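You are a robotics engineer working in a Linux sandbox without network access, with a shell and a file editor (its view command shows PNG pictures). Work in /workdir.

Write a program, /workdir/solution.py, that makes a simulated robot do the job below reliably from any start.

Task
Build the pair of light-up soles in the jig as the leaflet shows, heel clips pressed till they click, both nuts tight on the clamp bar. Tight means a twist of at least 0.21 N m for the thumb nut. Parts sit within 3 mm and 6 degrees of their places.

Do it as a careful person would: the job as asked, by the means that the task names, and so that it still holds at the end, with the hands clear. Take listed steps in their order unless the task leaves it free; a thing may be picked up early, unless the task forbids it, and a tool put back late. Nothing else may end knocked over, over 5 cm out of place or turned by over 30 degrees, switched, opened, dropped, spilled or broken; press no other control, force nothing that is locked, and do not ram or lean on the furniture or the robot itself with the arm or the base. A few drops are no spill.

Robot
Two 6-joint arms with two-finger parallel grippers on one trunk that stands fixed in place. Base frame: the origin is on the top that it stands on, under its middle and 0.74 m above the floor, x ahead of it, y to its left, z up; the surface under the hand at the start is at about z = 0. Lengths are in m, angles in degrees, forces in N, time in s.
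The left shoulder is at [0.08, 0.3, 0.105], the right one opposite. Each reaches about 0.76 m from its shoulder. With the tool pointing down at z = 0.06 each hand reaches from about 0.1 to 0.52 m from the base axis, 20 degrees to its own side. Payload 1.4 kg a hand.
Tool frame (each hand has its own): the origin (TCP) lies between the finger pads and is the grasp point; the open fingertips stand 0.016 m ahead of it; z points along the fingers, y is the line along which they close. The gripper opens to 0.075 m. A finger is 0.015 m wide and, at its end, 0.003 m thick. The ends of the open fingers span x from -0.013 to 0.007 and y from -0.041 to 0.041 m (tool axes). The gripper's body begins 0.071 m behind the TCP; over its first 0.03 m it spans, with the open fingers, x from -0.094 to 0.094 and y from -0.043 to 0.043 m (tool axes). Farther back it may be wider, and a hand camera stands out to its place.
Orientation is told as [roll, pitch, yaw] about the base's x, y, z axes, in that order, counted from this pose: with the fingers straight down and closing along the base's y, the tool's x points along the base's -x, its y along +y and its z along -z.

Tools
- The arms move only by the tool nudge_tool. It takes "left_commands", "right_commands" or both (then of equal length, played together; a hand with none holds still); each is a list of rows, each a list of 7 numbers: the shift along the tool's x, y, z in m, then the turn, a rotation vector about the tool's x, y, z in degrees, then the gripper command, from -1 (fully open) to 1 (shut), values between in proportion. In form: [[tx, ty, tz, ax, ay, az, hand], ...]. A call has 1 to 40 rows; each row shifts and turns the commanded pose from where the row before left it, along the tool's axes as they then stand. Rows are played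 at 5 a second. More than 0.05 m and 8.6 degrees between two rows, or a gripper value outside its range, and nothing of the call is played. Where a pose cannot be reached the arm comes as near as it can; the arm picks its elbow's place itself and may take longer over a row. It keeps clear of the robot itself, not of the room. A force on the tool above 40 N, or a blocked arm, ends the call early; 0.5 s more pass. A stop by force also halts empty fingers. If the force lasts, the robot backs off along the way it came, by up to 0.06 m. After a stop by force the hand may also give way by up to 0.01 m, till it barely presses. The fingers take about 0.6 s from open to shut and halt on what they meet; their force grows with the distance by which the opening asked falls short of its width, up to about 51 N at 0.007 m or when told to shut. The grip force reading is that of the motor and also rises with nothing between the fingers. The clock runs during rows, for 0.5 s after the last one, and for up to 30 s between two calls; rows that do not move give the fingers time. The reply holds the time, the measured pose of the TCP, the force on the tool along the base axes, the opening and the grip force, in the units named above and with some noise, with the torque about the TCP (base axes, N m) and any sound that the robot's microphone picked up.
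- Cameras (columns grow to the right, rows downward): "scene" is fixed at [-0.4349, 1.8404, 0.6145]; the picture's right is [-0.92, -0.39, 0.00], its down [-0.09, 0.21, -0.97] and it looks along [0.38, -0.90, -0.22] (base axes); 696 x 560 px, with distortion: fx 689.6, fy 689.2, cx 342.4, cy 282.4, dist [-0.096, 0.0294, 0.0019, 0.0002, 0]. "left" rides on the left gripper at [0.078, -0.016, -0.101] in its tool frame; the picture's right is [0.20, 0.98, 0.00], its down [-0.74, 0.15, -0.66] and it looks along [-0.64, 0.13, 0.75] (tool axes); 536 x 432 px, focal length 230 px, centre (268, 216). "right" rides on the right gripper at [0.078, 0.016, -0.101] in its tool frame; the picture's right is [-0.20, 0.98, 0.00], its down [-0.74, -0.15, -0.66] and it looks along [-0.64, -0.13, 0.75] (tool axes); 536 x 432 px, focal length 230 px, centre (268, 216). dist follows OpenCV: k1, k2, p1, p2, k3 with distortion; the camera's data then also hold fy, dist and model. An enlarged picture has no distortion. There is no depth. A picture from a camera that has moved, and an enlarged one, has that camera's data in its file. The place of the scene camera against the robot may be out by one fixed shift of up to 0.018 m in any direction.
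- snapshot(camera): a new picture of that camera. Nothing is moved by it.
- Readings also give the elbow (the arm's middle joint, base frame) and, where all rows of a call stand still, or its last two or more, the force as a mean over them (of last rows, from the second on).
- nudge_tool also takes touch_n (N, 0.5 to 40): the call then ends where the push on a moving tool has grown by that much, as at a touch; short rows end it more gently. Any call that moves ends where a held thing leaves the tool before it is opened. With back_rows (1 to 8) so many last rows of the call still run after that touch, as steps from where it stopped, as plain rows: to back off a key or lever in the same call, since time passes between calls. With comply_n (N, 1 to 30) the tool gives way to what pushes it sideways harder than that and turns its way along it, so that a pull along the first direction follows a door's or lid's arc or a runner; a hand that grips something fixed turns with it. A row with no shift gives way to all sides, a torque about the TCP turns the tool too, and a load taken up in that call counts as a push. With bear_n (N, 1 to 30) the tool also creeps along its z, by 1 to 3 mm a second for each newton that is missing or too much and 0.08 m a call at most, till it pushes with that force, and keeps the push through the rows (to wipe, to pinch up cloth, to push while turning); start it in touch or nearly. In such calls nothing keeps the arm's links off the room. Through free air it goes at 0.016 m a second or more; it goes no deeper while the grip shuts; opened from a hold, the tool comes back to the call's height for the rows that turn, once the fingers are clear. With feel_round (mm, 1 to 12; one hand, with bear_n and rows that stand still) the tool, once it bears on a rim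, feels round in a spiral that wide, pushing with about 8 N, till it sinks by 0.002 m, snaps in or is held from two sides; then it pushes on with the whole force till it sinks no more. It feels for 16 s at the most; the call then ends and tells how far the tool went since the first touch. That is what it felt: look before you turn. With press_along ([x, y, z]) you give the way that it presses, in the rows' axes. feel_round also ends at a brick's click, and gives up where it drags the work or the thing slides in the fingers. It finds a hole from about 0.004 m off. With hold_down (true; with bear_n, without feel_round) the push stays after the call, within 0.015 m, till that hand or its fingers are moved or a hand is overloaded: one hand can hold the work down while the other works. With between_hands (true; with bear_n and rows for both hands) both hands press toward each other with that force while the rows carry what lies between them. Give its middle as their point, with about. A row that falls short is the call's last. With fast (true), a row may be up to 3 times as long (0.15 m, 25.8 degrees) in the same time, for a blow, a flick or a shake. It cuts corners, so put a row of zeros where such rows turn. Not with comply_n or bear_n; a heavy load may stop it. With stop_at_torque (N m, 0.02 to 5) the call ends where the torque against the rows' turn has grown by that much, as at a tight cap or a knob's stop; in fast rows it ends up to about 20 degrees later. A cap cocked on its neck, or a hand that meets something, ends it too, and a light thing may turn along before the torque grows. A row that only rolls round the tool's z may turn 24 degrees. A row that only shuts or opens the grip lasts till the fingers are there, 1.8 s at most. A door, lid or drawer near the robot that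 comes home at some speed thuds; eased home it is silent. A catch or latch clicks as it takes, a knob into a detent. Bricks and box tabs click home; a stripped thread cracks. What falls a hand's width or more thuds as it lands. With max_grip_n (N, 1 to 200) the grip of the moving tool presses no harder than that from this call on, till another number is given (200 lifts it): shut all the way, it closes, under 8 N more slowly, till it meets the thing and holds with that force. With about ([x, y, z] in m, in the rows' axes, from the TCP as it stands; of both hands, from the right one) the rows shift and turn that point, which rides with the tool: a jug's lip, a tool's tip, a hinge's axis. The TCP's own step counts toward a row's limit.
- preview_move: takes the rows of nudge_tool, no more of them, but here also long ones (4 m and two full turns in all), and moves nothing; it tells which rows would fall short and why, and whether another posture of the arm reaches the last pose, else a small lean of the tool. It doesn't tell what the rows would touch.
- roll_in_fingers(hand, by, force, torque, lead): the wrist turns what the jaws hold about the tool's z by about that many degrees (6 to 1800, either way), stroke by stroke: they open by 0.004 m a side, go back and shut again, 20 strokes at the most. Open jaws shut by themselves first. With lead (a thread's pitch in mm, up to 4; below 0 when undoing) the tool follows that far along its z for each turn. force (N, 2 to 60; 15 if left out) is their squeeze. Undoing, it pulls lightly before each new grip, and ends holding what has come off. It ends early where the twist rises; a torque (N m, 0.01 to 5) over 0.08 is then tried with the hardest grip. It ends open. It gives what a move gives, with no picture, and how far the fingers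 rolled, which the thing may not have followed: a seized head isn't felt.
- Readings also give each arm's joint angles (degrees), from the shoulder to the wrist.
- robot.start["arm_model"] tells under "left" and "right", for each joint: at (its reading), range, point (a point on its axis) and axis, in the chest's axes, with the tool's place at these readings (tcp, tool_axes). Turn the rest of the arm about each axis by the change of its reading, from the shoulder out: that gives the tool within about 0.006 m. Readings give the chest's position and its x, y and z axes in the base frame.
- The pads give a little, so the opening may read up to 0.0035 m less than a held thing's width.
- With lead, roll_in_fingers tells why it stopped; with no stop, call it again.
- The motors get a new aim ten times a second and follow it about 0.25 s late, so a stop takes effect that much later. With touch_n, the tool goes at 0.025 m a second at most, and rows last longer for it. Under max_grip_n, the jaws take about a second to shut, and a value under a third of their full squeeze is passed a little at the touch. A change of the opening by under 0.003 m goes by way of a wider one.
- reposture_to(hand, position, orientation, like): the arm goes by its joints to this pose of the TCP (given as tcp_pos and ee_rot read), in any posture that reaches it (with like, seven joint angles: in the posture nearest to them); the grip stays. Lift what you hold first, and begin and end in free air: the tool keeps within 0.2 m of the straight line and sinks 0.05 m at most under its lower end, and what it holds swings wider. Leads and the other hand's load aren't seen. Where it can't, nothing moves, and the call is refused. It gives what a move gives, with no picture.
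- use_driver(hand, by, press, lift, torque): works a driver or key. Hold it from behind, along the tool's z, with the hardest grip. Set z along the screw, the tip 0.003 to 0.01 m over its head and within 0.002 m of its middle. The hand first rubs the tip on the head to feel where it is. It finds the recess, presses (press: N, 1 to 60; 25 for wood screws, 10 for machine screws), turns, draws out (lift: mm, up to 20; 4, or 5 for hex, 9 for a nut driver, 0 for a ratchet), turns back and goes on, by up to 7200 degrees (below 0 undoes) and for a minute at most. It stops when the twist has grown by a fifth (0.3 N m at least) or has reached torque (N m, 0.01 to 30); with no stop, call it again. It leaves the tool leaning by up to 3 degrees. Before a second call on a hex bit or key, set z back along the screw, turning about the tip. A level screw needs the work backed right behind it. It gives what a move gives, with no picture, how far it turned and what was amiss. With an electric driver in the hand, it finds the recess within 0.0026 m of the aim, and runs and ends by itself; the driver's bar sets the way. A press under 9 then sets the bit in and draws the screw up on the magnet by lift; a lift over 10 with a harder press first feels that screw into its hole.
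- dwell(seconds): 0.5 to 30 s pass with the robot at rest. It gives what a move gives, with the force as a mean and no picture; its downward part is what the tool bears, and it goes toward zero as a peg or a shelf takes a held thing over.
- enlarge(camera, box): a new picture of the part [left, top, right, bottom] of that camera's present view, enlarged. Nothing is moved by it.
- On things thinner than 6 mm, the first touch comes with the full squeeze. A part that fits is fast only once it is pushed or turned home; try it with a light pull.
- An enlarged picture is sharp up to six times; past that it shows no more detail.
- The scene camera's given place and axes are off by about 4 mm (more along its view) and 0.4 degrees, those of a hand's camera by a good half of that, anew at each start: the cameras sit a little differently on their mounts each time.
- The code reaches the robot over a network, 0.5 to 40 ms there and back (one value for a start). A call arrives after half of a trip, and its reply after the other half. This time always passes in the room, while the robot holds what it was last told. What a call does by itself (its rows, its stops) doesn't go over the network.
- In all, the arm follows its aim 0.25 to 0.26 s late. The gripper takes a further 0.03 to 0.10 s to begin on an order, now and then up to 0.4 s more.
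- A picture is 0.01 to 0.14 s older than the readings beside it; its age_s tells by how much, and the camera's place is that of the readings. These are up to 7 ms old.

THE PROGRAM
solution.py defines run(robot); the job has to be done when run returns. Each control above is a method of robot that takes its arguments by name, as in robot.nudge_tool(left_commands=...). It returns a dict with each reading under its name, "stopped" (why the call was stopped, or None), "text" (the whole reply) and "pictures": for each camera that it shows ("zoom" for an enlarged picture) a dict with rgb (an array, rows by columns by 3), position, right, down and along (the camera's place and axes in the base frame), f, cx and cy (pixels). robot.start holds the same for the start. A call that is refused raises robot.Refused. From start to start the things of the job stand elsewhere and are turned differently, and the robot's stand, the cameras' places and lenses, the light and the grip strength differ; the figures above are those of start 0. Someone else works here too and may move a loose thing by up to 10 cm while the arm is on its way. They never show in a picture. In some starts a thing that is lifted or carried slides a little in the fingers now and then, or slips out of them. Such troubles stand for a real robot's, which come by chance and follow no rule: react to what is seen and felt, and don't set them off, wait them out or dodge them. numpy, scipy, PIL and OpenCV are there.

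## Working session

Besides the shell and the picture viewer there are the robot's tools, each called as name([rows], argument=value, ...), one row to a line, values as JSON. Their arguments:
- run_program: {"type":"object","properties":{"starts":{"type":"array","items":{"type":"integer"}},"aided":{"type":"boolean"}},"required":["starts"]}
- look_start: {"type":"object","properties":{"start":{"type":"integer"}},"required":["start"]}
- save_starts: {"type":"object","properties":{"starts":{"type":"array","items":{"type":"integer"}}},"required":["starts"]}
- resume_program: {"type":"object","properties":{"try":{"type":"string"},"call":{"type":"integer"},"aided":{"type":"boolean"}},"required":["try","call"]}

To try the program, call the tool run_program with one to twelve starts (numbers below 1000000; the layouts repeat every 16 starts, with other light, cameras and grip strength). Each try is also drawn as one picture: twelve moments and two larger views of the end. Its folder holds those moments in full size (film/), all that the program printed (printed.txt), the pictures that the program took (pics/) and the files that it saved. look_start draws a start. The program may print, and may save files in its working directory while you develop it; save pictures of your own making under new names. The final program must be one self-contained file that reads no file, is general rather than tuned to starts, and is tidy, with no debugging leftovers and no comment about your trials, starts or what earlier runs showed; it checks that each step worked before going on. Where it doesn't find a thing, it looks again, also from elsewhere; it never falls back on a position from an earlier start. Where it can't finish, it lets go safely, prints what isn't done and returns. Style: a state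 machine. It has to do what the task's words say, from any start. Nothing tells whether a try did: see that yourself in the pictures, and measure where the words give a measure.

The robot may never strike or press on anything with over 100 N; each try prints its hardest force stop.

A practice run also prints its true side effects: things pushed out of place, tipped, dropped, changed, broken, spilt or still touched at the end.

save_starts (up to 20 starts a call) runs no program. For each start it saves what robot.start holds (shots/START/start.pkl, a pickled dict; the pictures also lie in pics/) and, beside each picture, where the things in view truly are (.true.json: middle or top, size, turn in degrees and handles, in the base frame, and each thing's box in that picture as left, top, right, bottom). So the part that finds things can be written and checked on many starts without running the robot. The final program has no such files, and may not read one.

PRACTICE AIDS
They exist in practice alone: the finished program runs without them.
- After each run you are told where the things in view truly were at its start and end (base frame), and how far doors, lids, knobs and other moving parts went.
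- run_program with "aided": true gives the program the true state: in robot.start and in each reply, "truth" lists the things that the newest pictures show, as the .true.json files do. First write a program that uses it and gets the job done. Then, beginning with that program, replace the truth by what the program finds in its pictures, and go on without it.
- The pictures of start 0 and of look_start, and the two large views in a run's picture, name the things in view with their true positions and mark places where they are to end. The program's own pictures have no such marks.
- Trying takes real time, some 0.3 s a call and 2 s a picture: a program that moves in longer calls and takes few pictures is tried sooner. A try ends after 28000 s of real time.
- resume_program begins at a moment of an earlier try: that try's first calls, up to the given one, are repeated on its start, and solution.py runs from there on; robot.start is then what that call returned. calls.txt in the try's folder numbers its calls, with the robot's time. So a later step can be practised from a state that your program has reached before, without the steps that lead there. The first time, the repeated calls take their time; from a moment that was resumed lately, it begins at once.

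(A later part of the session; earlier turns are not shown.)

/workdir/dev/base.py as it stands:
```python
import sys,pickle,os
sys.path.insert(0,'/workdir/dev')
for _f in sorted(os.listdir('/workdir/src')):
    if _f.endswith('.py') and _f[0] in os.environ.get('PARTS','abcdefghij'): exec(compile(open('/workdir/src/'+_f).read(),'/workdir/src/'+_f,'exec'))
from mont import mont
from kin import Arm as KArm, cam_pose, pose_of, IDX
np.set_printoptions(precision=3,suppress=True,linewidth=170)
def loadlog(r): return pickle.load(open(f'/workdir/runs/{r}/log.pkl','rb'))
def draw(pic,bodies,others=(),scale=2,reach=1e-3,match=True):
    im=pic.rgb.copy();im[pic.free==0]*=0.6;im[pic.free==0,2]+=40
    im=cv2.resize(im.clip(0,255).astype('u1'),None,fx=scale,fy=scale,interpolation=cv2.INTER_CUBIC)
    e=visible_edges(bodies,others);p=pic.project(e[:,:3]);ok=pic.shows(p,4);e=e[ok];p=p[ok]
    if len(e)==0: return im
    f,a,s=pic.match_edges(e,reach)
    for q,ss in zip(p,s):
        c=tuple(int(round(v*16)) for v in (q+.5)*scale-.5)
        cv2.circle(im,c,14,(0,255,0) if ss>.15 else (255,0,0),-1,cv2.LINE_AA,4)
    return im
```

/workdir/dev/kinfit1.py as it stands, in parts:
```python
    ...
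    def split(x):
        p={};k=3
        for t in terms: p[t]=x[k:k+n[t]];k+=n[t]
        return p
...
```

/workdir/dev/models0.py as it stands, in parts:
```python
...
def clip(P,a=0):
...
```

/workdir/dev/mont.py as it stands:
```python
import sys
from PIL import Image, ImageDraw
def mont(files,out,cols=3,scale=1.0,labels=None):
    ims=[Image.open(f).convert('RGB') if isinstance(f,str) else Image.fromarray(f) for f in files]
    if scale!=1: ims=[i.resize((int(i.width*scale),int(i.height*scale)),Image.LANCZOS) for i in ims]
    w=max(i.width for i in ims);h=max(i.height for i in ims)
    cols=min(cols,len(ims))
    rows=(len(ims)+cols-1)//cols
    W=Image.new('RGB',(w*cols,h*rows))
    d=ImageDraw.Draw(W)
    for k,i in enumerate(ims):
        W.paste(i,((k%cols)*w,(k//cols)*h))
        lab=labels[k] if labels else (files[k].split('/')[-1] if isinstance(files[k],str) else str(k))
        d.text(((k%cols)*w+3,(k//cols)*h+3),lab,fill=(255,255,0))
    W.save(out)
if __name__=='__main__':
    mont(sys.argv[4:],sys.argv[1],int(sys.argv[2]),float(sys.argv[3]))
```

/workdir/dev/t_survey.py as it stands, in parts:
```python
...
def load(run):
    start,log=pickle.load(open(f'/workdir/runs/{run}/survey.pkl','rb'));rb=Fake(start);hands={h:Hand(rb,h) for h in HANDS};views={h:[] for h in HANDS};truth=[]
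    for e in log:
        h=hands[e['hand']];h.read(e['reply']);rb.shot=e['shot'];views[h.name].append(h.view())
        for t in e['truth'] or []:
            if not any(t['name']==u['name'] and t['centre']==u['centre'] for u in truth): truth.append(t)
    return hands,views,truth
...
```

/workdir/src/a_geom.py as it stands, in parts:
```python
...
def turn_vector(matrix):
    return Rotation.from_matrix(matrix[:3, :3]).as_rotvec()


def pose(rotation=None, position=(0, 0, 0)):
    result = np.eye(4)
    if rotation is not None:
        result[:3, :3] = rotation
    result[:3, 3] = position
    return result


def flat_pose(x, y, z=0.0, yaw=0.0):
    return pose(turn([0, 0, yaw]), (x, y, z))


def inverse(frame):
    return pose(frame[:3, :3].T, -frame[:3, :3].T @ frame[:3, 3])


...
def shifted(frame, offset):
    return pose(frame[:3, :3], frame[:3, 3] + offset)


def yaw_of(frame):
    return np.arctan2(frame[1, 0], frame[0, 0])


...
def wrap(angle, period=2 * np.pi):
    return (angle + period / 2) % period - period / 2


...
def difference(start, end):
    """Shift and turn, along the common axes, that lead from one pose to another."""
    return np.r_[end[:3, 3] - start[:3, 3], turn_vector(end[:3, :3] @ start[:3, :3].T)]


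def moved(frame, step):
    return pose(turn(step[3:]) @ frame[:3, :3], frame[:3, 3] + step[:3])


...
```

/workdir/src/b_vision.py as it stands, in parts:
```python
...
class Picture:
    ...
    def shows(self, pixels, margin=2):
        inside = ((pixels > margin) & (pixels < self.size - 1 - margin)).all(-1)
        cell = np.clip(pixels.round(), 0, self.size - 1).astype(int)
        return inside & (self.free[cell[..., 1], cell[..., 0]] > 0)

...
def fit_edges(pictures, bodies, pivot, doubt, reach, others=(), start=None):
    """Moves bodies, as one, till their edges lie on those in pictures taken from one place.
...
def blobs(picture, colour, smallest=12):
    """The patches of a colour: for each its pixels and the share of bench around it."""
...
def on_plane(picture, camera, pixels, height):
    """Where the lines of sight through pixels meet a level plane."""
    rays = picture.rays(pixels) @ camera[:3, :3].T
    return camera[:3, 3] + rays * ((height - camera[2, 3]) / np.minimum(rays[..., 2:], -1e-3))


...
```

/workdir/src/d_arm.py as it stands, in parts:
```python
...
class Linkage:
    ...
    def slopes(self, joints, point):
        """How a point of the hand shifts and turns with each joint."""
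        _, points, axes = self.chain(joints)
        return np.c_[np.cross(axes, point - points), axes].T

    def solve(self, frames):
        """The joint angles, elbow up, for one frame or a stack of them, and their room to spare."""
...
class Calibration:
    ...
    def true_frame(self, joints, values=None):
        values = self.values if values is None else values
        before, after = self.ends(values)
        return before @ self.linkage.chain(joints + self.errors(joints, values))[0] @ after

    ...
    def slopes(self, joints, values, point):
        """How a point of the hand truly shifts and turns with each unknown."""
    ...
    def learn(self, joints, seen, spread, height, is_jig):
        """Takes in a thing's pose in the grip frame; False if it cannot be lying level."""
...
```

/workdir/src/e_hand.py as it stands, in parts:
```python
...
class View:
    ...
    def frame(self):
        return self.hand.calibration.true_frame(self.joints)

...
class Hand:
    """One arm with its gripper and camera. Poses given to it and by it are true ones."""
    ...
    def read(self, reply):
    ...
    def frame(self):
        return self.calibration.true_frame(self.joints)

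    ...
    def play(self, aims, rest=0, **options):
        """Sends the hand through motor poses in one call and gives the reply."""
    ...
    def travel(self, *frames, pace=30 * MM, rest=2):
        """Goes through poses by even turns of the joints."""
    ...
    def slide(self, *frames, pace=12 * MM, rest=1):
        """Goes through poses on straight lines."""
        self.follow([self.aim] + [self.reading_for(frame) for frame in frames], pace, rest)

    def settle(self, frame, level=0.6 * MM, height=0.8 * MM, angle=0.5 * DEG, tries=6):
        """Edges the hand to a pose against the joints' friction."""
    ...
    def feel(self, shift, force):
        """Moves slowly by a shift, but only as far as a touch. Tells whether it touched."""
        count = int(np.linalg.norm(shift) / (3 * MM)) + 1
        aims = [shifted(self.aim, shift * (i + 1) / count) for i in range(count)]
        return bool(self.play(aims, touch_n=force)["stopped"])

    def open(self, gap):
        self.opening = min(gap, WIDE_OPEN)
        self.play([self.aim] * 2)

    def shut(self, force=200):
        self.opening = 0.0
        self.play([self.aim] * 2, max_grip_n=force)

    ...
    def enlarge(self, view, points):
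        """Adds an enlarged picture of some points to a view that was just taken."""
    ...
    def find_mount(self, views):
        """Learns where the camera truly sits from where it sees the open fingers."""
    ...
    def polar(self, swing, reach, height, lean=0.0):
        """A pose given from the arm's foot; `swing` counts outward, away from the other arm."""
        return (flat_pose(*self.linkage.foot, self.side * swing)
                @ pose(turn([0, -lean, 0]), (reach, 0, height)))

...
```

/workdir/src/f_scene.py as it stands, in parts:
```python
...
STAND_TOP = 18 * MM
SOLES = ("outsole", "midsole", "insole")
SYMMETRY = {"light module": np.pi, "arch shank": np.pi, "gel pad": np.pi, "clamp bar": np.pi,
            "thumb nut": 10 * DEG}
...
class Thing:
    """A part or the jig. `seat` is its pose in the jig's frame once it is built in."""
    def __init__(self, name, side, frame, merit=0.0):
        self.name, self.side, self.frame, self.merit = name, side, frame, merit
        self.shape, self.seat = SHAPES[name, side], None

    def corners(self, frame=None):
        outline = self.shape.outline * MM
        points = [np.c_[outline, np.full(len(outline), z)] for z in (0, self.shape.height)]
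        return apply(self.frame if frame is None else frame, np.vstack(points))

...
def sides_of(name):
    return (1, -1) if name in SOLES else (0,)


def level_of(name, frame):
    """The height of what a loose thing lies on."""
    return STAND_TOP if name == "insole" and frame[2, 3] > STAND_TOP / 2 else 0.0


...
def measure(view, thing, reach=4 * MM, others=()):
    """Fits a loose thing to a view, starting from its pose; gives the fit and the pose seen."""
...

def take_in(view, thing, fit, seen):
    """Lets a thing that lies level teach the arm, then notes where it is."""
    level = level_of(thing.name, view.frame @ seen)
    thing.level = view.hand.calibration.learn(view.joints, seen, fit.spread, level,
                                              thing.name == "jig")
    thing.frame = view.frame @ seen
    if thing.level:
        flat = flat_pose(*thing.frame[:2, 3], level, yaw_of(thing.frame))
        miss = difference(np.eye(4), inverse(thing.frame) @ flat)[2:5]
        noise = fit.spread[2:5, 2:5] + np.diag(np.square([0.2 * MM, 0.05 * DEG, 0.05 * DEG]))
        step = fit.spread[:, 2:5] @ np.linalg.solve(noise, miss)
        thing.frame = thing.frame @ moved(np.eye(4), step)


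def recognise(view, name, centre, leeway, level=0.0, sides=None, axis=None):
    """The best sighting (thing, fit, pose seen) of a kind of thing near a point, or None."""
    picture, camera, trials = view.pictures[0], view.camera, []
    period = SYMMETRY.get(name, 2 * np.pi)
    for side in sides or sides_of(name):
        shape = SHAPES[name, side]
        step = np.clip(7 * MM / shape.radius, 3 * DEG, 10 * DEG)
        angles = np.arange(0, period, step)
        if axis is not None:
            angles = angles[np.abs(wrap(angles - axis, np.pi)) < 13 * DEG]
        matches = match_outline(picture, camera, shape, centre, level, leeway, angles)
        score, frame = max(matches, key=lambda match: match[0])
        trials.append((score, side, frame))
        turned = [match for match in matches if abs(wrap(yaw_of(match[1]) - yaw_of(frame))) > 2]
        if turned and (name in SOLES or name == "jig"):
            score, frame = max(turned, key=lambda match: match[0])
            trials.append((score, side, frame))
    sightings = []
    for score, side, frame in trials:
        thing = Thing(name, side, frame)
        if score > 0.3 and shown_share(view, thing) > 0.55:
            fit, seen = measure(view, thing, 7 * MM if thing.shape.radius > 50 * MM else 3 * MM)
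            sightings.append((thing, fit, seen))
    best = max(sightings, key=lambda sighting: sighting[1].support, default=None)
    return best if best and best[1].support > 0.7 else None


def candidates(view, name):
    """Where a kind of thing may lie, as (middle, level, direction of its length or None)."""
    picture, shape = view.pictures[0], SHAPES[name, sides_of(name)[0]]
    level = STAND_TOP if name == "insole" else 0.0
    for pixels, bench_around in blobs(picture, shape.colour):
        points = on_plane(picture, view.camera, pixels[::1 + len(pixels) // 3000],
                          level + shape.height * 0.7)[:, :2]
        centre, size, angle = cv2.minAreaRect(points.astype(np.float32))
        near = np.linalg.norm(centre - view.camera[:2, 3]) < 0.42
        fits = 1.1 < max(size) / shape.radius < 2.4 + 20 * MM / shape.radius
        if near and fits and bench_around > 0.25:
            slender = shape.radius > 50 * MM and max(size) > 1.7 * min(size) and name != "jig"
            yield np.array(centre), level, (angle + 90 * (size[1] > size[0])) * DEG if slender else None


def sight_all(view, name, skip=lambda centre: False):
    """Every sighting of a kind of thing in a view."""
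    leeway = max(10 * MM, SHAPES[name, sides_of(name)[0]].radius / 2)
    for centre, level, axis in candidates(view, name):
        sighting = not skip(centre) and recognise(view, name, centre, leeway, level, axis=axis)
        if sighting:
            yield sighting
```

```bash
cd /workdir/dev; cat > t_j.py <<'EOF'
from t_survey import *
hands,views,truth=load('008_start0')
h=hands['right'];c=h.calibration;v=views['right'][10];c.values[:6]=np.array([0,1,1,3,2,2])*DEG
seen=flat_pose(.05,.02,-.15,.3)
f=lambda val:c.true_frame(v.joints,val)@seen
N=np.transpose([difference(f(c.values),f(c.values+s))/1e-6 for s in 1e-6*np.eye(22)])
A=c.slopes(v.joints,c.values,f(c.values)[:3,3])
print(np.abs(N-A).max(0))
hands,views,truth=load('008_start0')
h=hands['right'];h.find_mount(views['right'])
for i,v in enumerate(views['right']):
    for name in('jig',)+SOLES:
        for th,fit,seen in sight_all(v,name):
            W=v.frame@seen
            take_in(v,th,fit,seen);print(i,name,th.side,round(fit.support,2),round(fit.seen),th.level,(W[:3,3]*1e3).round(1),(turn_vector(W@flat_pose(0,0,0,-yaw_of(W)))[:2]/DEG).round(2),'sd',(np.sqrt(np.diag(fit.spread))[2:5]/[MM,DEG,DEG]).round(2),(h.calibration.values[:6]/DEG).round(1))
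EOF
python3 t_j.py
```

```text
[0.012 0.004 0.004 0.005 0.012 0.012 0.019 0.013 0.002 0.    0.    0.006 0.002 0.    0.    0.    0.    0.    0.    0.    0.    0.   ]
0 insole -1 0.95 632 True [ 292.7 -539.6    6.7] [3.21 1.68] sd [1.07 0.37 0.32] [-0.   0.4  0.7 -4.2 -0.5  0. ]
1 outsole 1 1.0 943 False [ 320.4 -358.   -13.8] [0.67 1.01] sd [0.31 0.38 0.14] [-0.   0.4  0.7 -4.2 -0.5  0. ]
1 midsole -1 0.99 1032 False [ 256.3 -462.   -13.3] [0.24 1.04] sd [0.39 0.35 0.23] [-0.   0.4  0.7 -4.2 -0.5  0. ]
1 insole -1 0.89 500 True [ 297.  -557.3    4.4] [0.42 1.2 ] sd [1.63 0.56 0.45] [-0.   0.5  0.9 -5.1 -1.   0. ]
2 outsole 1 0.99 819 False [ 322.  -355.9  -16.1] [0.65 0.6 ] sd [0.5  0.54 0.26] [-0.   0.5  0.9 -5.1 -1.   0. ]
2 midsole -1 0.89 1132 False [ 257.9 -460.   -16.1] [0.36 0.59] sd [0.41 0.28 0.26] [-0.   0.5  0.9 -5.1 -1.   0. ]
3 outsole 1 0.98 943 False [ 318.2 -354.6  -15.9] [0.02 0.36] sd [0.58 0.42 0.28] [-0.   0.5  0.9 -5.1 -1.   0. ]
3 midsole -1 0.92 1182 False [ 254.  -458.4  -15.2] [0.27 0.61] sd [0.37 0.19 0.23] [-0.   0.5  0.9 -5.1 -1.   0. ]
4 outsole 1 0.99 1050 True [ 313.7 -354.7  -14.7] [0.32 0.34] sd [0.55 0.27 0.22] [-0.   0.3  0.4 -3.4  0.2  0.4]
5 jig 0 0.96 2099 True [ 344.9 -164.7    0.4] [-0.4  -1.37] sd [0.1  0.06 0.05] [-0.  -0.  -0.1 -2.6 -0.2  0.5]
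5 outsole -1 0.79 1094 True [327.2  41.8  -0.2] [ 1.43 -1.04] sd [1.18 0.35 0.39] [-0.   0.  -0.1 -2.5 -0.2  0.6]
6 outsole -1 0.96 1010 True [319.8  41.8   1.1] [ 0.5  -0.43] sd [0.67 0.34 0.35] [-0.   0.1 -0.2 -2.6 -0.2  0.6]
7 jig 0 0.99 1743 True [ 336.  -157.2   -1.3] [-0.14  0.74] sd [0.1  0.05 0.07] [-0.   0.7 -0.2 -3.1 -0.5 -2. ]
7 outsole -1 0.89 960 True [317.8  49.7  -1.1] [ 0.09 -0.07] sd [0.47 0.23 0.39] [-0.   0.7 -0.2 -3.1 -0.5 -2. ]
7 midsole 1 0.88 798 True [197.1 160.5   0.2] [-0.04  0.16] sd [0.66 0.23 0.37] [-0.   0.7 -0.2 -3.1 -0.5 -2. ]
7 insole 1 0.97 466 True [268.8 265.4  17.5] [0.38 0.03] sd [1.2  0.28 0.53] [-0.   0.6 -0.2 -3.1 -0.5 -2.1]
8 outsole -1 0.92 770 True [316.8  51.8  -3.9] [0.53 0.51] sd [1.   0.3  0.38] [-0.   0.7 -0.1 -3.  -0.6 -2.1]
10 insole -1 0.97 586 False [ 298.3 -556.5   12. ] [0.4  1.13] sd [0.37 0.23 0.44] [-0.   0.7 -0.1 -3.  -0.6 -2.1]
11 insole -1 0.91 606 False [ 298.9 -554.9    9.5] [0.74 1.18] sd [0.46 0.38 0.41] [-0.   0.7 -0.1 -3.  -0.6 -2.1]
12 insole -1 0.93 554 False [ 300.3 -553.9    8. ] [0.77 1.38] sd [0.56 0.6  0.31] [-0.   0.7 -0.1 -3.  -0.6 -2.1]
21 outsole -1 1.0 645 True [315.4  49.4   2.8] [-0.1  -0.08] sd [0.7  0.52 0.45] [-0.   0.7 -0.3 -2.8 -0.6 -2.1]
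21 midsole 1 0.96 898 True [193.8 159.2   1.7] [-0.08  0.15] sd [0.3  0.22 0.29] [-0.   0.6 -0.3 -2.6 -0.6 -2.2]
21 insole 1 0.98 578 True [264.4 262.9  18.6] [0.23 0.  ] sd [0.37 0.23 0.45] [-0.   0.6 -0.3 -2.6 -0.7 -2.3]
```

```bash
cd /workdir; python3 - <<'EOF'
p='src/f_scene.py';s=open(p).read()
a=s.index('def candidates(')
s=s[:a]+'''def candidates(view, name):
    """Where a kind of thing may lie in a view: distance, middle and direction of its length."""
    picture, camera, shape = view.pictures[0], view.camera, SHAPES[name, sides_of(name)[0]]
    height = STAND_TOP * (name == "insole") + shape.height * 0.7
    for pixels, bench_around in blobs(picture, shape.colour):
        points = on_plane(picture, camera, pixels[::1 + len(pixels) // 3000], height)[:, :2]
        centre, size, angle = cv2.minAreaRect(points.astype(np.float32))
        distance = np.linalg.norm(centre - camera[:2, 3])
        fits = 1.1 < max(size) / shape.radius < 2.4 + 20 * MM / shape.radius
        if distance < 0.42 and fits and bench_around > 0.25:
            slender = name in SOLES + ("clamp bar",) and max(size) > 1.7 * min(size)
            axis = (angle + 90 * (size[1] > size[0])) * DEG if slender else None
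            yield distance + 0.2 * (not picture.shows(pixels, 3).all()), np.array(centre), axis


def find_all(views, name, repeats=1):
    """The things of a kind that some views show, each measured in the best few of them."""
    shape, things, tried = SHAPES[name, sides_of(name)[0]], [], []
    near = min(shape.radius + 10 * MM, 35 * MM)
    ranked = [(*candidate, view) for view in views for candidate in candidates(view, name)]
    for _, centre, axis, view in sorted(ranked, key=lambda candidate: candidate[0]):
        tries = [found for place, found in tried if np.linalg.norm(place - centre) < near]
        if sum(tries) >= repeats or len(tries) >= repeats + 3:
            continue
        level = STAND_TOP * (name == "insole")
        sighting = recognise(view, name, centre, max(10 * MM, shape.radius / 2), level, axis=axis)
        tried.append((centre, bool(sighting)))
        if sighting:
            take_in(view, *sighting)
            things.append((view, *sighting))
    merged = []
    for view, thing, fit, seen in sorted(things, key=lambda entry: -entry[2].support):
        thing.merit = fit.support
        settle_on_bench(thing, view.frame @ seen, fit)
        if all(other.distance(thing.frame[:3, 3]) > near for other in merged):
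            merged.append(thing)
    return merged
'''
a=s.index('def take_in(');b=s.index('def recognise(')
s=s[:a]+'''def settle_on_bench(thing, frame, fit):
    """Notes where a thing is; knowing that it lies level sharpens the measurement."""
    thing.frame = frame
    if thing.lies_level:
        flat = flat_pose(*frame[:2, 3], level_of(thing.name, frame), yaw_of(frame))
        miss = difference(np.eye(4), inverse(frame) @ flat)[2:5]
        noise = fit.spread[2:5, 2:5] + np.diag(np.square([0.2 * MM, 0.05 * DEG, 0.05 * DEG]))
        thing.frame = frame @ moved(np.eye(4), fit.spread[:, 2:5] @ np.linalg.solve(noise, miss))


def take_in(view, thing, fit, seen):
    """Lets a thing that lies level teach the arm, then notes where it is."""
    level = level_of(thing.name, view.frame @ seen)
    thing.lies_level = view.hand.calibration.learn(view.joints, seen, fit.spread, level,
                                                   thing.name == "jig")
    settle_on_bench(thing, view.frame @ seen, fit)


'''+s[b:]
s=s.replace("self.shape, self.seat = SHAPES[name, side], None","self.shape, self.seat, self.lies_level = SHAPES[name, side], None, True")
open(p,'w').write(s)
EOF
cat > dev/t_survey.py <<'EOF'
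from base import *
import time,sys
class Fake:
    def __init__(s,start): s.start=start
    def snapshot(s,camera): return {'pictures':{camera:s.shot}}
TN={'lilac outsole':'outsole','white midsole':'midsole','pink insole':'insole'}
def load(run):
    start,log=pickle.load(open(f'/workdir/runs/{run}/survey.pkl','rb'));rb=Fake(start);hands={h:Hand(rb,h) for h in HANDS};views={h:[] for h in HANDS};truth=[]
    for e in log:
        h=hands[e['hand']];h.read(e['reply']);rb.shot=e['shot'];views[h.name].append(h.view())
        for t in e['truth'] or []:
            if not any(t['name']==u['name'] and t['centre']==u['centre'] for u in truth): truth.append(t)
    return hands,views,truth
def cmp(th,truth):
    W=th.frame
    c=[t for t in truth if TN.get(t['name'],t['name'])==th.name and np.linalg.norm(np.array(t['centre'][:2])-W[:2,3])<.04]
    if not c: return f'{th.name[:7]}@{W[0,3]*1e3:.0f},{W[1,3]*1e3:.0f},{yaw_of(W)/DEG:.0f}|{th.merit:.2f}{"" if th.lies_level else "!"}'
    t=c[0];d=(W[:2,3]-t['centre'][:2])*1e3;dy=wrap(yaw_of(W)-np.radians(t['yaw']+(0 if th.name=='clamp bar' else 90)),SYMMETRY.get(th.name,2*np.pi))/DEG;t['found']=1
    return f'{th.name[:7]}{"_LR"[th.side]}{d[0]:.0f},{d[1]:.0f},{dy:.0f}|{th.merit:.2f}{"" if th.lies_level else "!"}'
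if __name__=='__main__':
  for run in sys.argv[1:]:
    hands,views,truth=load(run);print('=====',run);t0=time.time()
    for n,h in hands.items():
        h.find_mount(views[n]);T=[]
        for name in ('jig','outsole','midsole','clamp bar','insole','heel clip','gel pad','light module','arch shank','thumb nut'):
            T+=find_all(views[n],name,4 if SHAPES[name,sides_of(name)[0]].radius>.05 and name!='insole' else 1)
        print(n,' '.join(cmp(t,truth) for t in T))
    print('missing',[(t['name'],t['centre']) for t in truth if 'found' not in t],len(truth),round(time.time()-t0))
EOF
cd dev; (python3 t_survey.py 008_start0 008_start5 008_start6 > /tmp/o1 &  python3 t_survey.py 008_start9 008_start11 008_start14 > /tmp/o2; wait); cat /tmp/o1 /tmp/o2
```

```text
===== 008_start0
left jig@322,-151,0|0.98 outsoleR-8,1,0|1.00 midsoleL-8,0,1|0.98 clamp b_-10,3,1|0.99 insoleL-10,1,0|1.00 heel cl_-7,3,0|0.95 gel pad_-9,1,1|1.00 light m_-10,2,1|0.94 arch sh_-9,1,1|0.87 thumb n_-8,2,2|1.00 thumb n@467,-336,-1|0.99
right jig@343,-149,0|0.99 outsoleL16,1,0|1.00 outsoleR9,0,0|1.00 midsoleR17,-0,0|0.99 midsoleL9,-1,1|0.96 clamp b_12,0,0|1.00 insoleL8,-2,-0|0.98 insoleR14,2,0|0.91 heel cl_13,2,1|0.91 gel pad_15,3,-0|0.98 gel pad_9,0,2|0.97 light m_16,3,0|0.96 light m_10,1,0|0.87 arch sh_9,-1,1|0.93 arch sh_13,1,-1|0.79 thumb n@486,-338,-1|1.00 thumb n_7,-2,5|1.00
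missing [] 16 38
===== 008_start5
left jig@290,251,-0|0.98 outsoleL11,3,0|1.00 outsoleR11,2,0|1.00 midsoleL9,1,-0|0.99 midsoleR10,3,1|0.88 clamp b_9,2,-0|1.00 insoleR11,5,1|0.91 insoleL10,-0,0|0.81 heel cl_9,4,-1|0.91 heel cl_10,-1,-1|0.89 gel pad_10,4,0|0.99 gel pad_9,1,-1|0.88 light m_9,1,-1|0.79 light m_8,3,-0|0.78 arch sh_10,2,0|0.95 arch sh_9,3,-1|0.94 thumb n_9,0,-2|0.99 thumb n_9,2,-2|0.97
right outsoleL-8,-8,-1|0.96 midsoleR-8,-6,-0|0.99 clamp b_1,-11,-2|0.99 insoleR-10,-5,-1|0.97 heel cl_-8,-6,-3|0.87 gel pad_-11,-5,-2|0.95 light m_-6,-4,-2|0.99 arch sh_-7,-6,-2|0.87 thumb n_-5,-7,-3|0.97
missing [] 17 42
===== 008_start6
left jig@293,247,-0|0.96 outsoleR15,-4,1|1.00 outsoleL13,-0,-0|1.00 midsoleL14,-4,-0|0.99 midsoleR13,0,0|0.91 clamp b_13,-2,-1|0.99! insoleR11,1,1|0.76 insoleL13,-6,-0|0.74 heel cl_11,0,-5|0.78 heel cl_11,-6,0|0.76 gel pad_9,2,-10|0.89 gel pad_15,-9,-1|0.72 light m_12,-4,-0|0.82 light m_13,-4,1|0.80 arch sh_11,-1,-2|0.81 arch sh_12,-4,-2|0.71 thumb n_11,-4,-4|0.96 thumb n@387,-109,-1|0.95
right jig@283,252,1|0.91 outsoleL7,3,-1|0.94 midsoleR6,4,-1|0.88 clamp b_6,5,-1|0.98 insoleR2,1,-1|0.94 heel cl_4,3,-2|0.88 gel pad_4,3,-2|0.89 light m_2,6,-1|0.92 arch sh_1,4,-1|0.83 thumb n@380,-106,-3|1.00
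missing [] 16 55
===== 008_start9
left jig@263,-150,-1|0.84 outsoleR-13,-1,-1|1.00 outsoleL-18,5,-1|0.78 midsoleL-11,2,-2|1.00 clamp b_-15,1,0|0.99 insoleL-16,-0,0|0.99 heel cl_-16,1,1|0.81 gel pad_-16,0,1|0.93 light m_-16,1,-0|0.97 arch sh_-14,1,-0|0.90 thumb n_-18,2,2|0.98
right outsoleL-9,1,1|1.00 outsoleR-3,-7,1|0.81 midsoleR-7,6,1|1.00 insoleR-4,2,1|0.94 heel cl_-7,6,2|0.74 gel pad_-5,4,-0|0.99 light m_-4,-1,1|0.72 arch sh_-4,-2,4|0.99 arch sh_-6,2,1|0.97
missing [('thumb nut', [0.506, -0.551, 0.008])] 17 29
===== 008_start11
left jig@327,295,-1|0.96 outsoleR-11,-4,-0|1.00 outsoleL-11,-4,-0|1.00 midsoleL-11,-5,-0|1.00 midsoleR-11,-4,0|0.99 clamp b_-13,-4,0|1.00 insoleL-11,-6,-0|0.99 insoleR-11,-1,1|0.94 heel cl_-12,-5,1|0.87 heel cl_-12,-3,-1|0.84 gel pad_-12,-4,1|0.98 gel pad_-11,-3,-0|0.93 light m_-11,-2,0|0.99 light m_-13,-5,0|0.82 arch sh_-11,-4,0|0.89 arch sh_-12,-3,-0|0.74 thumb n@534,-65,-0|1.00 thumb n_-13,-5,1|0.98
right outsoleL-7,-2,1|0.98 midsoleR-7,0,1|1.00 clamp b_-7,2,-1|0.98 insoleR-10,1,-1|0.92 heel cl_-6,2,-1|0.89 gel pad_-8,1,-1|0.94 light m_-8,3,-0|0.96 arch sh_-7,2,-1|0.92 thumb n@540,-63,-0|0.99
missing [] 16 39
===== 008_start14
left jig@279,-149,1|0.98 outsoleR-3,2,1|1.00 outsoleL2,3,1|0.85 midsoleL-5,7,1|1.00 clamp b_-1,6,1|1.00 insoleL-7,2,1|0.99 heel cl_-7,5,1|0.92 gel pad_1,6,-5|0.97 gel pad_-6,4,0|0.94 light m_-5,6,1|0.72 arch sh_-5,5,1|0.91 thumb n_-4,5,-2|0.96
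right jig@274,-156,-0|0.98 outsoleL-6,-5,0|0.99 outsoleR-7,-7,0|0.97 midsoleR-7,-4,0|0.98 midsoleL-8,-6,0|0.78 clamp b_-7,-4,-0|1.00 insoleR-6,-4,0|0.97 heel cl_-6,-3,0|0.91 heel cl_-8,-7,-2|0.82 gel pad_-6,-4,-1|0.94 light m_-6,-4,-0|0.99 light m_-7,-6,1|0.78 arch sh_-6,-6,-1|0.97 arch sh_-7,-4,-1|0.80 thumb n_-7,-6,1|0.97 thumb n_-7,-3,-2|0.95
missing [] 17 47
```

```bash
cd /workdir; cat > dev/devrun.py <<'EOF'
"""dev harness: counts calls, logs to file, checkpoints"""
import sys,os,pickle,time
sys.path.insert(0,'/workdir/dev')
import base
from base import *
LOG=None
def log(*a):
    global LOG
    if LOG is None: LOG=open('log.txt','a',buffering=1)
    print(*a,file=LOG)
class Counting:
    def __init__(s,robot,n=0): s.r=robot;s.n=n;s.start=robot.start;s.truth=None;s.Refused=robot.Refused;s.t=0;s.npic=0
    def __getattr__(s,k):
        f=getattr(s.r,k)
        def call(**kw):
            r=f(**kw);s.n+=1;s.t=r.get('time_s',s.t)
            if r.get('truth') is not None: s.truth=r['truth']
            return r
        return call
def save(robot,obj,name):
    class P(pickle.Pickler):
        def persistent_id(s,o):
            if o is robot: return 'robot'
            if isinstance(o,Shape):
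                for k,v in SHAPES.items():
                    if v is o: return k
            if isinstance(o,np.ndarray) and o.ndim==3 and o.shape[2]==3 and o.shape[0]>300: return 'none'
    with open(f'ck_{name}.pkl','wb') as f:
        pickle.dump(robot.n,f);P(f).dump(obj)
    log('CK',name,'call',robot.n,'t',robot.t)
def restore(robot,path):
    with open(path,'rb') as f:
        r=Counting(robot,pickle.load(f))
        class U(pickle.Unpickler):
            def persistent_load(s,k): return r if k=='robot' else None if k=='none' else SHAPES[tuple(k)]
        return r,U(f).load()
def mm(v): return (np.asarray(v)*1e3).round(1)
def d6(d): return np.r_[d[:3]*1e3,d[3:]/DEG].round(2)
def show(F): return d6(difference(np.eye(4),F))
def savepic(name,im):
    from PIL import Image
    Image.fromarray(im.clip(0,255).astype('u1')).save(name+'.png')
EOF
cat > solution.py <<'EOF'
import sys
sys.path.insert(0,'/workdir/dev')
from devrun import *
def run(robot):
    robot=Counting(robot)
    hands=[Hand(robot,h) for h in HANDS]
    for h in hands: h.travel(h.polar(60*DEG,.2,.15))
    h=hands[1];V=[]
    h.read(robot.dwell(seconds=1))
    for r,z,lean,sw in((.17,.15,0,np.arange(80,-61,-28)),(.32,.15,4,np.arange(-60,81,20)),(.45,.15,16,np.arange(80,-61,-20))):
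        for a in sw:
            h.travel(h.polar(a*DEG,r,z,lean*DEG),pace=.04);V.append(h.view())
    h.find_mount(V);T=[]
    for name in ('jig','outsole','midsole','clamp bar','insole','heel clip','gel pad','light module','arch shank','thumb nut'):
        T+=find_all(V,name,4 if SHAPES[name,sides_of(name)[0]].radius>.05 and name!='insole' else 1)
    for t in T: log(t.name,t.side,show(t.frame),t.merit)
    h.travel(h.polar(0,.25,.15))
    save(robot,(hands,T),'survey')
EOF
```

```text
(no output)
```

run_program(starts=[0])

```text
start 0: the program ran to its end; ended at 86 s after 48 calls; force stops 0; side effects: none; picture: runs/009_start0/film.png
truly, at the start (base frame, m): lilac outsole middle [0.305, -0.354, 0.006], turned -86.0 degrees; white midsole middle [0.184, 0.166, 0.012], turned -92.0 degrees; light module middle [0.473, 0.02, 0.006], turned -175.0 degrees; arch shank middle [0.345, 0.146, 0.006], turned -118.0 degrees; gel pad middle [0.519, 0.146, 0.006], turned 153.0 degrees; pink insole middle [0.256, 0.271, 0.02], turned -98.0 degrees; lilac outsole middle [0.305, 0.054, 0.006], turned -93.0 degrees; white midsole middle [0.244, -0.461, 0.012], turned -93.0 degrees; light module middle [0.423, -0.654, 0.006], turned 19.0 degrees; arch shank middle [0.455, -0.421, 0.006], turned -66.0 degrees; gel pad middle [0.478, -0.483, 0.006], turned 105.0 degrees; pink insole middle [0.289, -0.556, 0.02], turned -90.0 degrees; clamp bar middle [0.476, -0.164, 0.006], turned -88.0 degrees; heel clip middle [0.617, 0.19, 0.01], turned -173.0 degrees; thumb nut middle [0.395, 0.238, 0.008], turned -64.0 degrees; heel clip middle [0.376, -0.463, 0.01], turned 93.0 degrees
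truly, at the end (base frame, m): lilac outsole middle [0.305, -0.354, 0.006], turned -86.0 degrees; white midsole middle [0.184, 0.166, 0.012], turned -92.0 degrees; light module middle [0.473, 0.02, 0.006], turned -175.0 degrees; arch shank middle [0.345, 0.146, 0.006], turned -118.0 degrees; gel pad middle [0.519, 0.146, 0.006], turned 153.0 degrees; pink insole middle [0.256, 0.271, 0.02], turned -98.0 degrees; lilac outsole middle [0.305, 0.054, 0.006], turned -93.0 degrees; white midsole middle [0.244, -0.461, 0.012], turned -93.0 degrees; light module middle [0.423, -0.654, 0.006], turned 19.0 degrees; arch shank middle [0.455, -0.421, 0.006], turned -66.0 degrees; gel pad middle [0.478, -0.483, 0.006], turned 105.0 degrees; pink insole middle [0.289, -0.556, 0.02], turned -90.0 degrees; clamp bar middle [0.476, -0.164, 0.006], turned -88.0 degrees; heel clip middle [0.617, 0.19, 0.01], turned -173.0 degrees; thumb nut middle [0.395, 0.238, 0.008], turned -64.0 degrees; heel clip middle [0.376, -0.463, 0.01], turned 93.0 degrees
```

```bash
cd /workdir; tail -20 runs/009_start0/log.txt; cat > dev/exp.py <<'EOF'
from devrun import *
PIC=[0]
def shot(view,bodies,others=(),tag=''):
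    PIC[0]+=1
    ims=[draw(p,bodies,others,scale=1.5) for p in view.pictures]
    savepic(f'v{PIC[0]:02d}_{tag}',np.hstack([cv2.resize(i,(804,648)) for i in ims]))
def st(h,tag):
    r=h.reply;t=r['text']
    extra=[l for l in t.split('\n') if not l.startswith(('left','right','time_s','chest'))]
    log(f'  [{h.robot.n}] {tag}: at',show(h.frame),'lag',d6(difference(h.reading,h.aim))[:3],'F',h.force,'gap',mm(h.gap),'grip',r[h.name+'_grip_force'],'stop',r['stopped'],'|',' '.join(extra)[:330])
def look(h,pts):
    v=h.view();h.enlarge(v,pts);return v
def pick(h,th,grasp,width,force=200,others=()):
    """grasp: grip frame in the thing's frame"""
    h.opening=min(width+20*MM,WIDE_OPEN)
    h.travel(shifted(th.frame@grasp,.1*UP));h.slide(shifted(th.frame@grasp,.045*UP),rest=2)
    v=look(h,th.corners());fit,seen=measure(v,th,6*MM);old=th.frame;take_in(v,th,fit,seen)
    log('pick',th.name,'support',round(fit.support,2),th.lies_level,'moved',d6(difference(old,th.frame)),'sd',d6(np.sqrt(np.diag(fit.spread))))
    G=flat_pose(*th.frame[:2,3],level_of(th.name,th.frame),yaw_of(th.frame));G[2,3]=th.frame[2,3];G=G@grasp
    h.slide(shifted(G,.022*UP));h.settle(shifted(G,.022*UP));h.slide(G,pace=6*MM);h.settle(G);st(h,'down')
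    log('   miss',d6(difference(G,h.frame)))
    h.hold=inverse(h.frame)@th.frame;h.hold[1,3]=(inverse(grasp))[1,3]
    h.shut(force);st(h,'shut');h.load=th
    h.slide(shifted(G,.06*UP),rest=2);st(h,'up')
    return gauge_load(h,look(h,th.corners(h.frame@h.hold)),True)
def gauge_load(h,v,pic=False):
    tc=inverse(h.mount);s=tc@h.hold
    fit=fit_edges(v.pictures,[(h.load.shape,s)],tc,[3*MM,1*MM,2*MM,1*DEG,4*DEG,2*DEG],3*MM)
    new=h.mount@fit.change@s
    log('  load support',round(fit.support,2),'seen',round(fit.seen),'step',d6(fit.step),'sd',d6(np.sqrt(np.diag(fit.spread))),'hold',show(new))
    h.hold=new
    if pic: shot(v,[(h.load.shape,tc@new)],tag='load')
    return fit
def gauge_jig(h,v,jig,built,seat,pic=False):
    J=inverse(v.camera)@jig.frame
    B=[(jig.shape,J)]+[(t.shape,J@t.seat) for t in built]
    O=[(h.load.shape,inverse(h.mount)@h.hold)] if h.load else []
    fit=fit_edges(v.pictures,B,J@seat,[3*MM,3*MM,2*MM,.4*DEG,.4*DEG,.5*DEG],4*MM,O)
    log('  jig support',round(fit.support,2),'seen',round(fit.seen),'step',d6(fit.step),'sd',d6(np.sqrt(np.diag(fit.spread))))
    if pic: shot(v,[(s,fit.change@f) for s,f in B]+O,tag='jig')
    return v.camera@fit.change@J
def gauge_part(h,v,J,th,built,jig,pic=False):
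    Jc=inverse(v.camera)@J;s=Jc@th.seat
    O=[(jig.shape,Jc)]+[(t.shape,Jc@t.seat) for t in built if t is not th]+([(h.load.shape,inverse(h.mount)@h.hold)] if h.load else [])
    fit=fit_edges(v.pictures,[(th.shape,s)],s,[2*MM,2*MM,3*MM,3*DEG,3*DEG,3*DEG],3*MM,O)
    log('  part',th.name,'support',round(fit.support,2),'seen',round(fit.seen),'step',d6(fit.step),'sd',d6(np.sqrt(np.diag(fit.spread))))
    if pic: shot(v,[(th.shape,fit.change@s)],O,tag='part')
    return inverse(Jc)@fit.change@s
def over(h,jig,built,seat,up):
    G=lambda J:J@seat@inverse(h.hold)
    h.slide(pose(h.frame[:3,:3],np.r_[h.frame[:2,3],.1]))
    F=G(jig.frame);h.travel(pose(F[:3,:3],np.r_[F[:2,3],.1]));h.slide(shifted(F,.02*UP+up*UP),rest=2)
    J=jig.frame
    for z in(None,up):
        if z is not None: h.slide(shifted(G(J),z*UP),pace=5*MM);h.settle(shifted(G(J),z*UP))
        v=look(h,h.load.corners(J@seat));gauge_load(h,v);J=gauge_jig(h,v,Thing('jig',0,J),built,seat,z is not None)
        log('  rel',show(inverse(J@seat)@v.frame@h.hold))
    return J
def rel(h,J,seat): return show(inverse(J@seat)@h.frame@h.hold)
def near(T,name,x,y): return min([t for t in T if t.name==name],key=lambda t:t.distance(np.array([x,y])))
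EOF
cat > solution.py <<'EOF'
import sys
sys.path.insert(0,'/workdir/dev')
from exp import *
def run(robot):
    robot,(hands,T)=restore(robot,'/workdir/runs/009_start0/ck_survey.pkl');h=hands[1];jig=T[0];built=[]
    th=near(T,'outsole',.3,-.35);seat=flat_pose(0,SLOT*MM,12*MM)
    pick(h,th,flat_pose(-.015,0.001,3*MM),.058)
    J=over(h,jig,built,seat,14*MM)
    G=J@seat@inverse(h.hold);h.settle(shifted(G,14*MM*UP));log('rel',rel(h,J,seat))
    h.feel(-20*MM*UP,3);st(h,'feel');log('rel',rel(h,J,seat))
    h.play([h.aim]*5,bear_n=5);st(h,'bear');log('rel',rel(h,J,seat))
    v=look(h,th.corners(J@seat));gauge_load(h,v);J=gauge_jig(h,v,Thing('jig',0,J),built,seat,True);log('  rel',show(inverse(J@seat)@v.frame@h.hold))
    h.open(h.gap+.012);st(h,'open');h.load=None;h.slide(shifted(G,.06*UP),rest=2);th.seat=seat
    v=look(h,th.corners(J@seat));J=gauge_jig(h,v,Thing('jig',0,J),built,seat);th.seat=gauge_part(h,v,J,th,built,jig,True);built.append(th)
    save(robot,(hands,T,built),'a')
EOF
```

```text
jig 0 [ 342.98 -148.42   -0.02    0.02    0.04    0.3 ] 0.9930952527424801
outsole 1 [ 319.7  -352.79    0.3    -0.02   -0.02    4.44] 0.9981006235970917
outsole -1 [315.11  54.53  -0.01  -0.     0.    -2.69] 0.9968026099576804
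midsole -1 [ 260.94 -461.12    0.41   -0.     -0.05   -2.39] 0.9964560607527527
midsole 1 [193.83 164.56   0.15   0.01   0.    -1.39] 0.9569924642349492
clamp bar 0 [ 488.06 -162.16    0.03   -0.01   -0.     92.38] 1.0
insole 1 [264.4  268.82  18.02   0.01   0.    -8.01] 0.9793228343340186
insole -1 [ 303.56 -554.46   18.05   -0.     -0.      0.51] 0.8910192512654257
heel clip 0 [ 390.18 -461.09   -0.07    0.      0.01 -176.32] 0.9019125388500279
heel clip 0 [623.78 189.29  -0.04  -0.04   0.02 -82.1 ] 0.7571739411137266
gel pad 0 [ 493.77 -479.27   -0.04   -0.      0.     14.8 ] 0.9927561923747955
gel pad 0 [528.15 147.33  -0.05   0.     0.    66.01] 0.9652167657088918
light module 0 [ 440.01 -650.96   -0.02   -0.      0.    109.8 ] 0.9523522095768037
light module 0 [483.15  21.77  -0.04  -0.    -0.    95.62] 0.9292625186379317
arch shank 0 [355.   146.14  -0.06  -0.    -0.   152.96] 0.9433546939584181
arch shank 0 [ 468.61 -419.37   -0.03   -0.      0.     23.92] 0.9380596231592302
thumb nut 0 [402.9  237.27   0.03   0.    -0.     1.05] 0.9913963719001401
thumb nut 0 [ 487.09 -337.39    0.08    0.     -0.     -0.52] 0.9912747472945876
CK survey call 48 t 85.8
```

resume_program(try="009_start0", call=48)

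```text
start 0: the program ran to its end; ended at 133 s after 45 calls; force stops 0; side effects: none; picture: runs/010_start0/film.png
truly, at the start (base frame, m): lilac outsole middle [0.305, -0.354, 0.006], turned -86.0 degrees; white midsole middle [0.184, 0.166, 0.012], turned -92.0 degrees; light module middle [0.473, 0.02, 0.006], turned -175.0 degrees; arch shank middle [0.345, 0.146, 0.006], turned -118.0 degrees; gel pad middle [0.519, 0.146, 0.006], turned 153.0 degrees; pink insole middle [0.256, 0.271, 0.02], turned -98.0 degrees; lilac outsole middle [0.305, 0.054, 0.006], turned -93.0 degrees; white midsole middle [0.244, -0.461, 0.012], turned -93.0 degrees; light module middle [0.423, -0.654, 0.006], turned 19.0 degrees; arch shank middle [0.455, -0.421, 0.006], turned -66.0 degrees; gel pad middle [0.478, -0.483, 0.006], turned 105.0 degrees; pink insole middle [0.289, -0.556, 0.02], turned -90.0 degrees; clamp bar middle [0.476, -0.164, 0.006], turned -88.0 degrees; heel clip middle [0.617, 0.19, 0.01], turned -173.0 degrees; thumb nut middle [0.395, 0.238, 0.008], turned -64.0 degrees; heel clip middle [0.376, -0.463, 0.01], turned 93.0 degrees
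truly, at the end (base frame, m): lilac outsole middle [0.329, -0.095, 0.018], turned -90.0 degrees; white midsole middle [0.184, 0.166, 0.012], turned -92.0 degrees; light module middle [0.473, 0.02, 0.006], turned -175.0 degrees; arch shank middle [0.345, 0.146, 0.006], turned -118.0 degrees; gel pad middle [0.519, 0.146, 0.006], turned 153.0 degrees; pink insole middle [0.256, 0.271, 0.02], turned -98.0 degrees; lilac outsole middle [0.305, 0.054, 0.006], turned -93.0 degrees; white midsole middle [0.244, -0.461, 0.012], turned -93.0 degrees; arch shank middle [0.455, -0.421, 0.006], turned -66.0 degrees; gel pad middle [0.478, -0.483, 0.006], turned 105.0 degrees; pink insole middle [0.289, -0.556, 0.02], turned -90.0 degrees; clamp bar middle [0.476, -0.164, 0.006], turned -88.0 degrees; heel clip middle [0.617, 0.19, 0.01], turned -173.0 degrees; thumb nut middle [0.395, 0.238, 0.008], turned -64.0 degrees; heel clip middle [0.376, -0.463, 0.01], turned 93.0 degrees; thumb nut middle [0.474, -0.34, 0.008], turned -61.0 degrees
```

```bash
cd /workdir; cat runs/010_start0/log.txt | cut -c1-420; ls runs/010_start0
```

```text
pick outsole support 1.0 True moved [ 0.61 -1.12 -0.45  0.02  0.05 -0.15] sd [0.07 0.05 0.18 0.32 0.13 0.06]
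  [64] down: at [ 305.75 -353.92    3.42   -0.04    0.07    4.37] lag [ 0.08  0.05 -0.13] F [-0.6  0.6  1.1] gap 75.1 grip 0.0 stop None | 
   miss [ 0.47  0.12  0.56 -0.04  0.07  0.07]
  [65] shut: at [ 305.88 -353.93    3.35   -0.14   -0.03    4.37] lag [-0.05  0.08 -0.02] F [0.  0.8 0.6] gap 58.9 grip 51.6 stop None | 
  [66] up: at [ 304.83 -353.25   60.43   -0.04    0.25    4.36] lag [ 0.37 -0.54  1.75] F [ 0.  -0.1  0.5] gap 58.9 grip 50.5 stop None | 
  load support 0.99 seen 511 step [ 1.86  0.03 -0.15  0.1   0.28  0.07] sd [0.08 0.05 0.18 0.4  0.14 0.08] hold [16.38 -0.94 -3.77  0.13  0.24  0.  ]
  load support 0.98 seen 513 step [-0.    0.    0.01 -0.05  0.16 -0.  ] sd [0.08 0.05 0.19 0.43 0.15 0.08] hold [16.36 -0.94 -3.8   0.08  0.4  -0.  ]
  jig support 0.99 seen 1078 step [ 1.53 -0.12 -0.76 -0.11 -0.13  0.11] sd [0.06 0.06 0.08 0.04 0.06 0.03]
  rel [-3.22  1.18 35.91 -0.    0.17 -0.12]
  load support 0.99 seen 527 step [-0.01 -0.    0.02  0.09  0.12 -0.01] sd [0.07 0.05 0.18 0.38 0.14 0.08] hold [16.34 -0.94 -3.82  0.17  0.53 -0.01]
  jig support 1.0 seen 931 step [ 0.63 -0.2   0.03 -0.06 -0.04 -0.05] sd [0.06 0.07 0.08 0.05 0.06 0.04]
  rel [-1.95  1.36 13.57  0.16  0.21  0.33]
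rel [-0.42 -0.15 13.49 -0.06  0.11 -0.15]
  [86] feel: at [327.63 -93.76  21.72  -0.38  -0.65   0.22] lag [0. 0. 0.] F [-0.8  0.  -0.7] gap 59.0 grip 51.5 stop stopped in row 5 (right hand): the force on the tool changed by as much as was asked; the commanded pose now lies on the row's line, as far along as the tool got | stopped in row 5 (right hand): the force on the tool changed by as much as was asked; the commanded pose now lies on the row's line, as fa
rel [-0.84 -0.44  6.83 -0.06  0.01 -0.15]
  [87] bear: at [329.1  -93.55  14.91  -0.2   -0.96   0.21] lag [0. 0. 0.] F [-0.2 -0.1  4.6] gap 59.0 grip 50.7 stop None | 
rel [ 0.63 -0.22  0.1   0.12 -0.3  -0.16]
  load support 0.99 seen 525 step [ 0.03  0.    0.03 -0.01  0.21  0.02] sd [0.07 0.05 0.18 0.38 0.14 0.08] hold [16.36 -0.94 -3.85  0.16  0.73  0.01]
  jig support 0.99 seen 806 step [ 0.08  0.47 -0.42  0.04 -0.02  0.07] sd [0.08 0.08 0.08 0.05 0.07 0.05]
  rel [-0.63  0.64  0.36  0.13 -0.04 -0.2 ]
  [90] open: at [327.41 -94.05  11.69  -0.3   -0.95   0.31] lag [1.27 0.4  2.4 ] F [0.  0.1 1.4] gap 71.1 grip 0.1 stop None | 
  jig support 0.74 seen 1693 step [-0.97 -0.45  0.67  0.03  0.01  0.04] sd [0.06 0.05 0.07 0.04 0.05 0.03]
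  part outsole support 1.0 seen 885 step [-0.65  0.67  0.29 -0.03 -0.06 -0.14] sd [0.07 0.05 0.18 0.33 0.14 0.06]
CK a call 93 t 133.2
calls.txt
ck_a.pkl
film
film.png
log.txt
pics
printed.txt
solution.py
v01_load.png
v02_jig.png
v03_jig.png
v04_part.png
```

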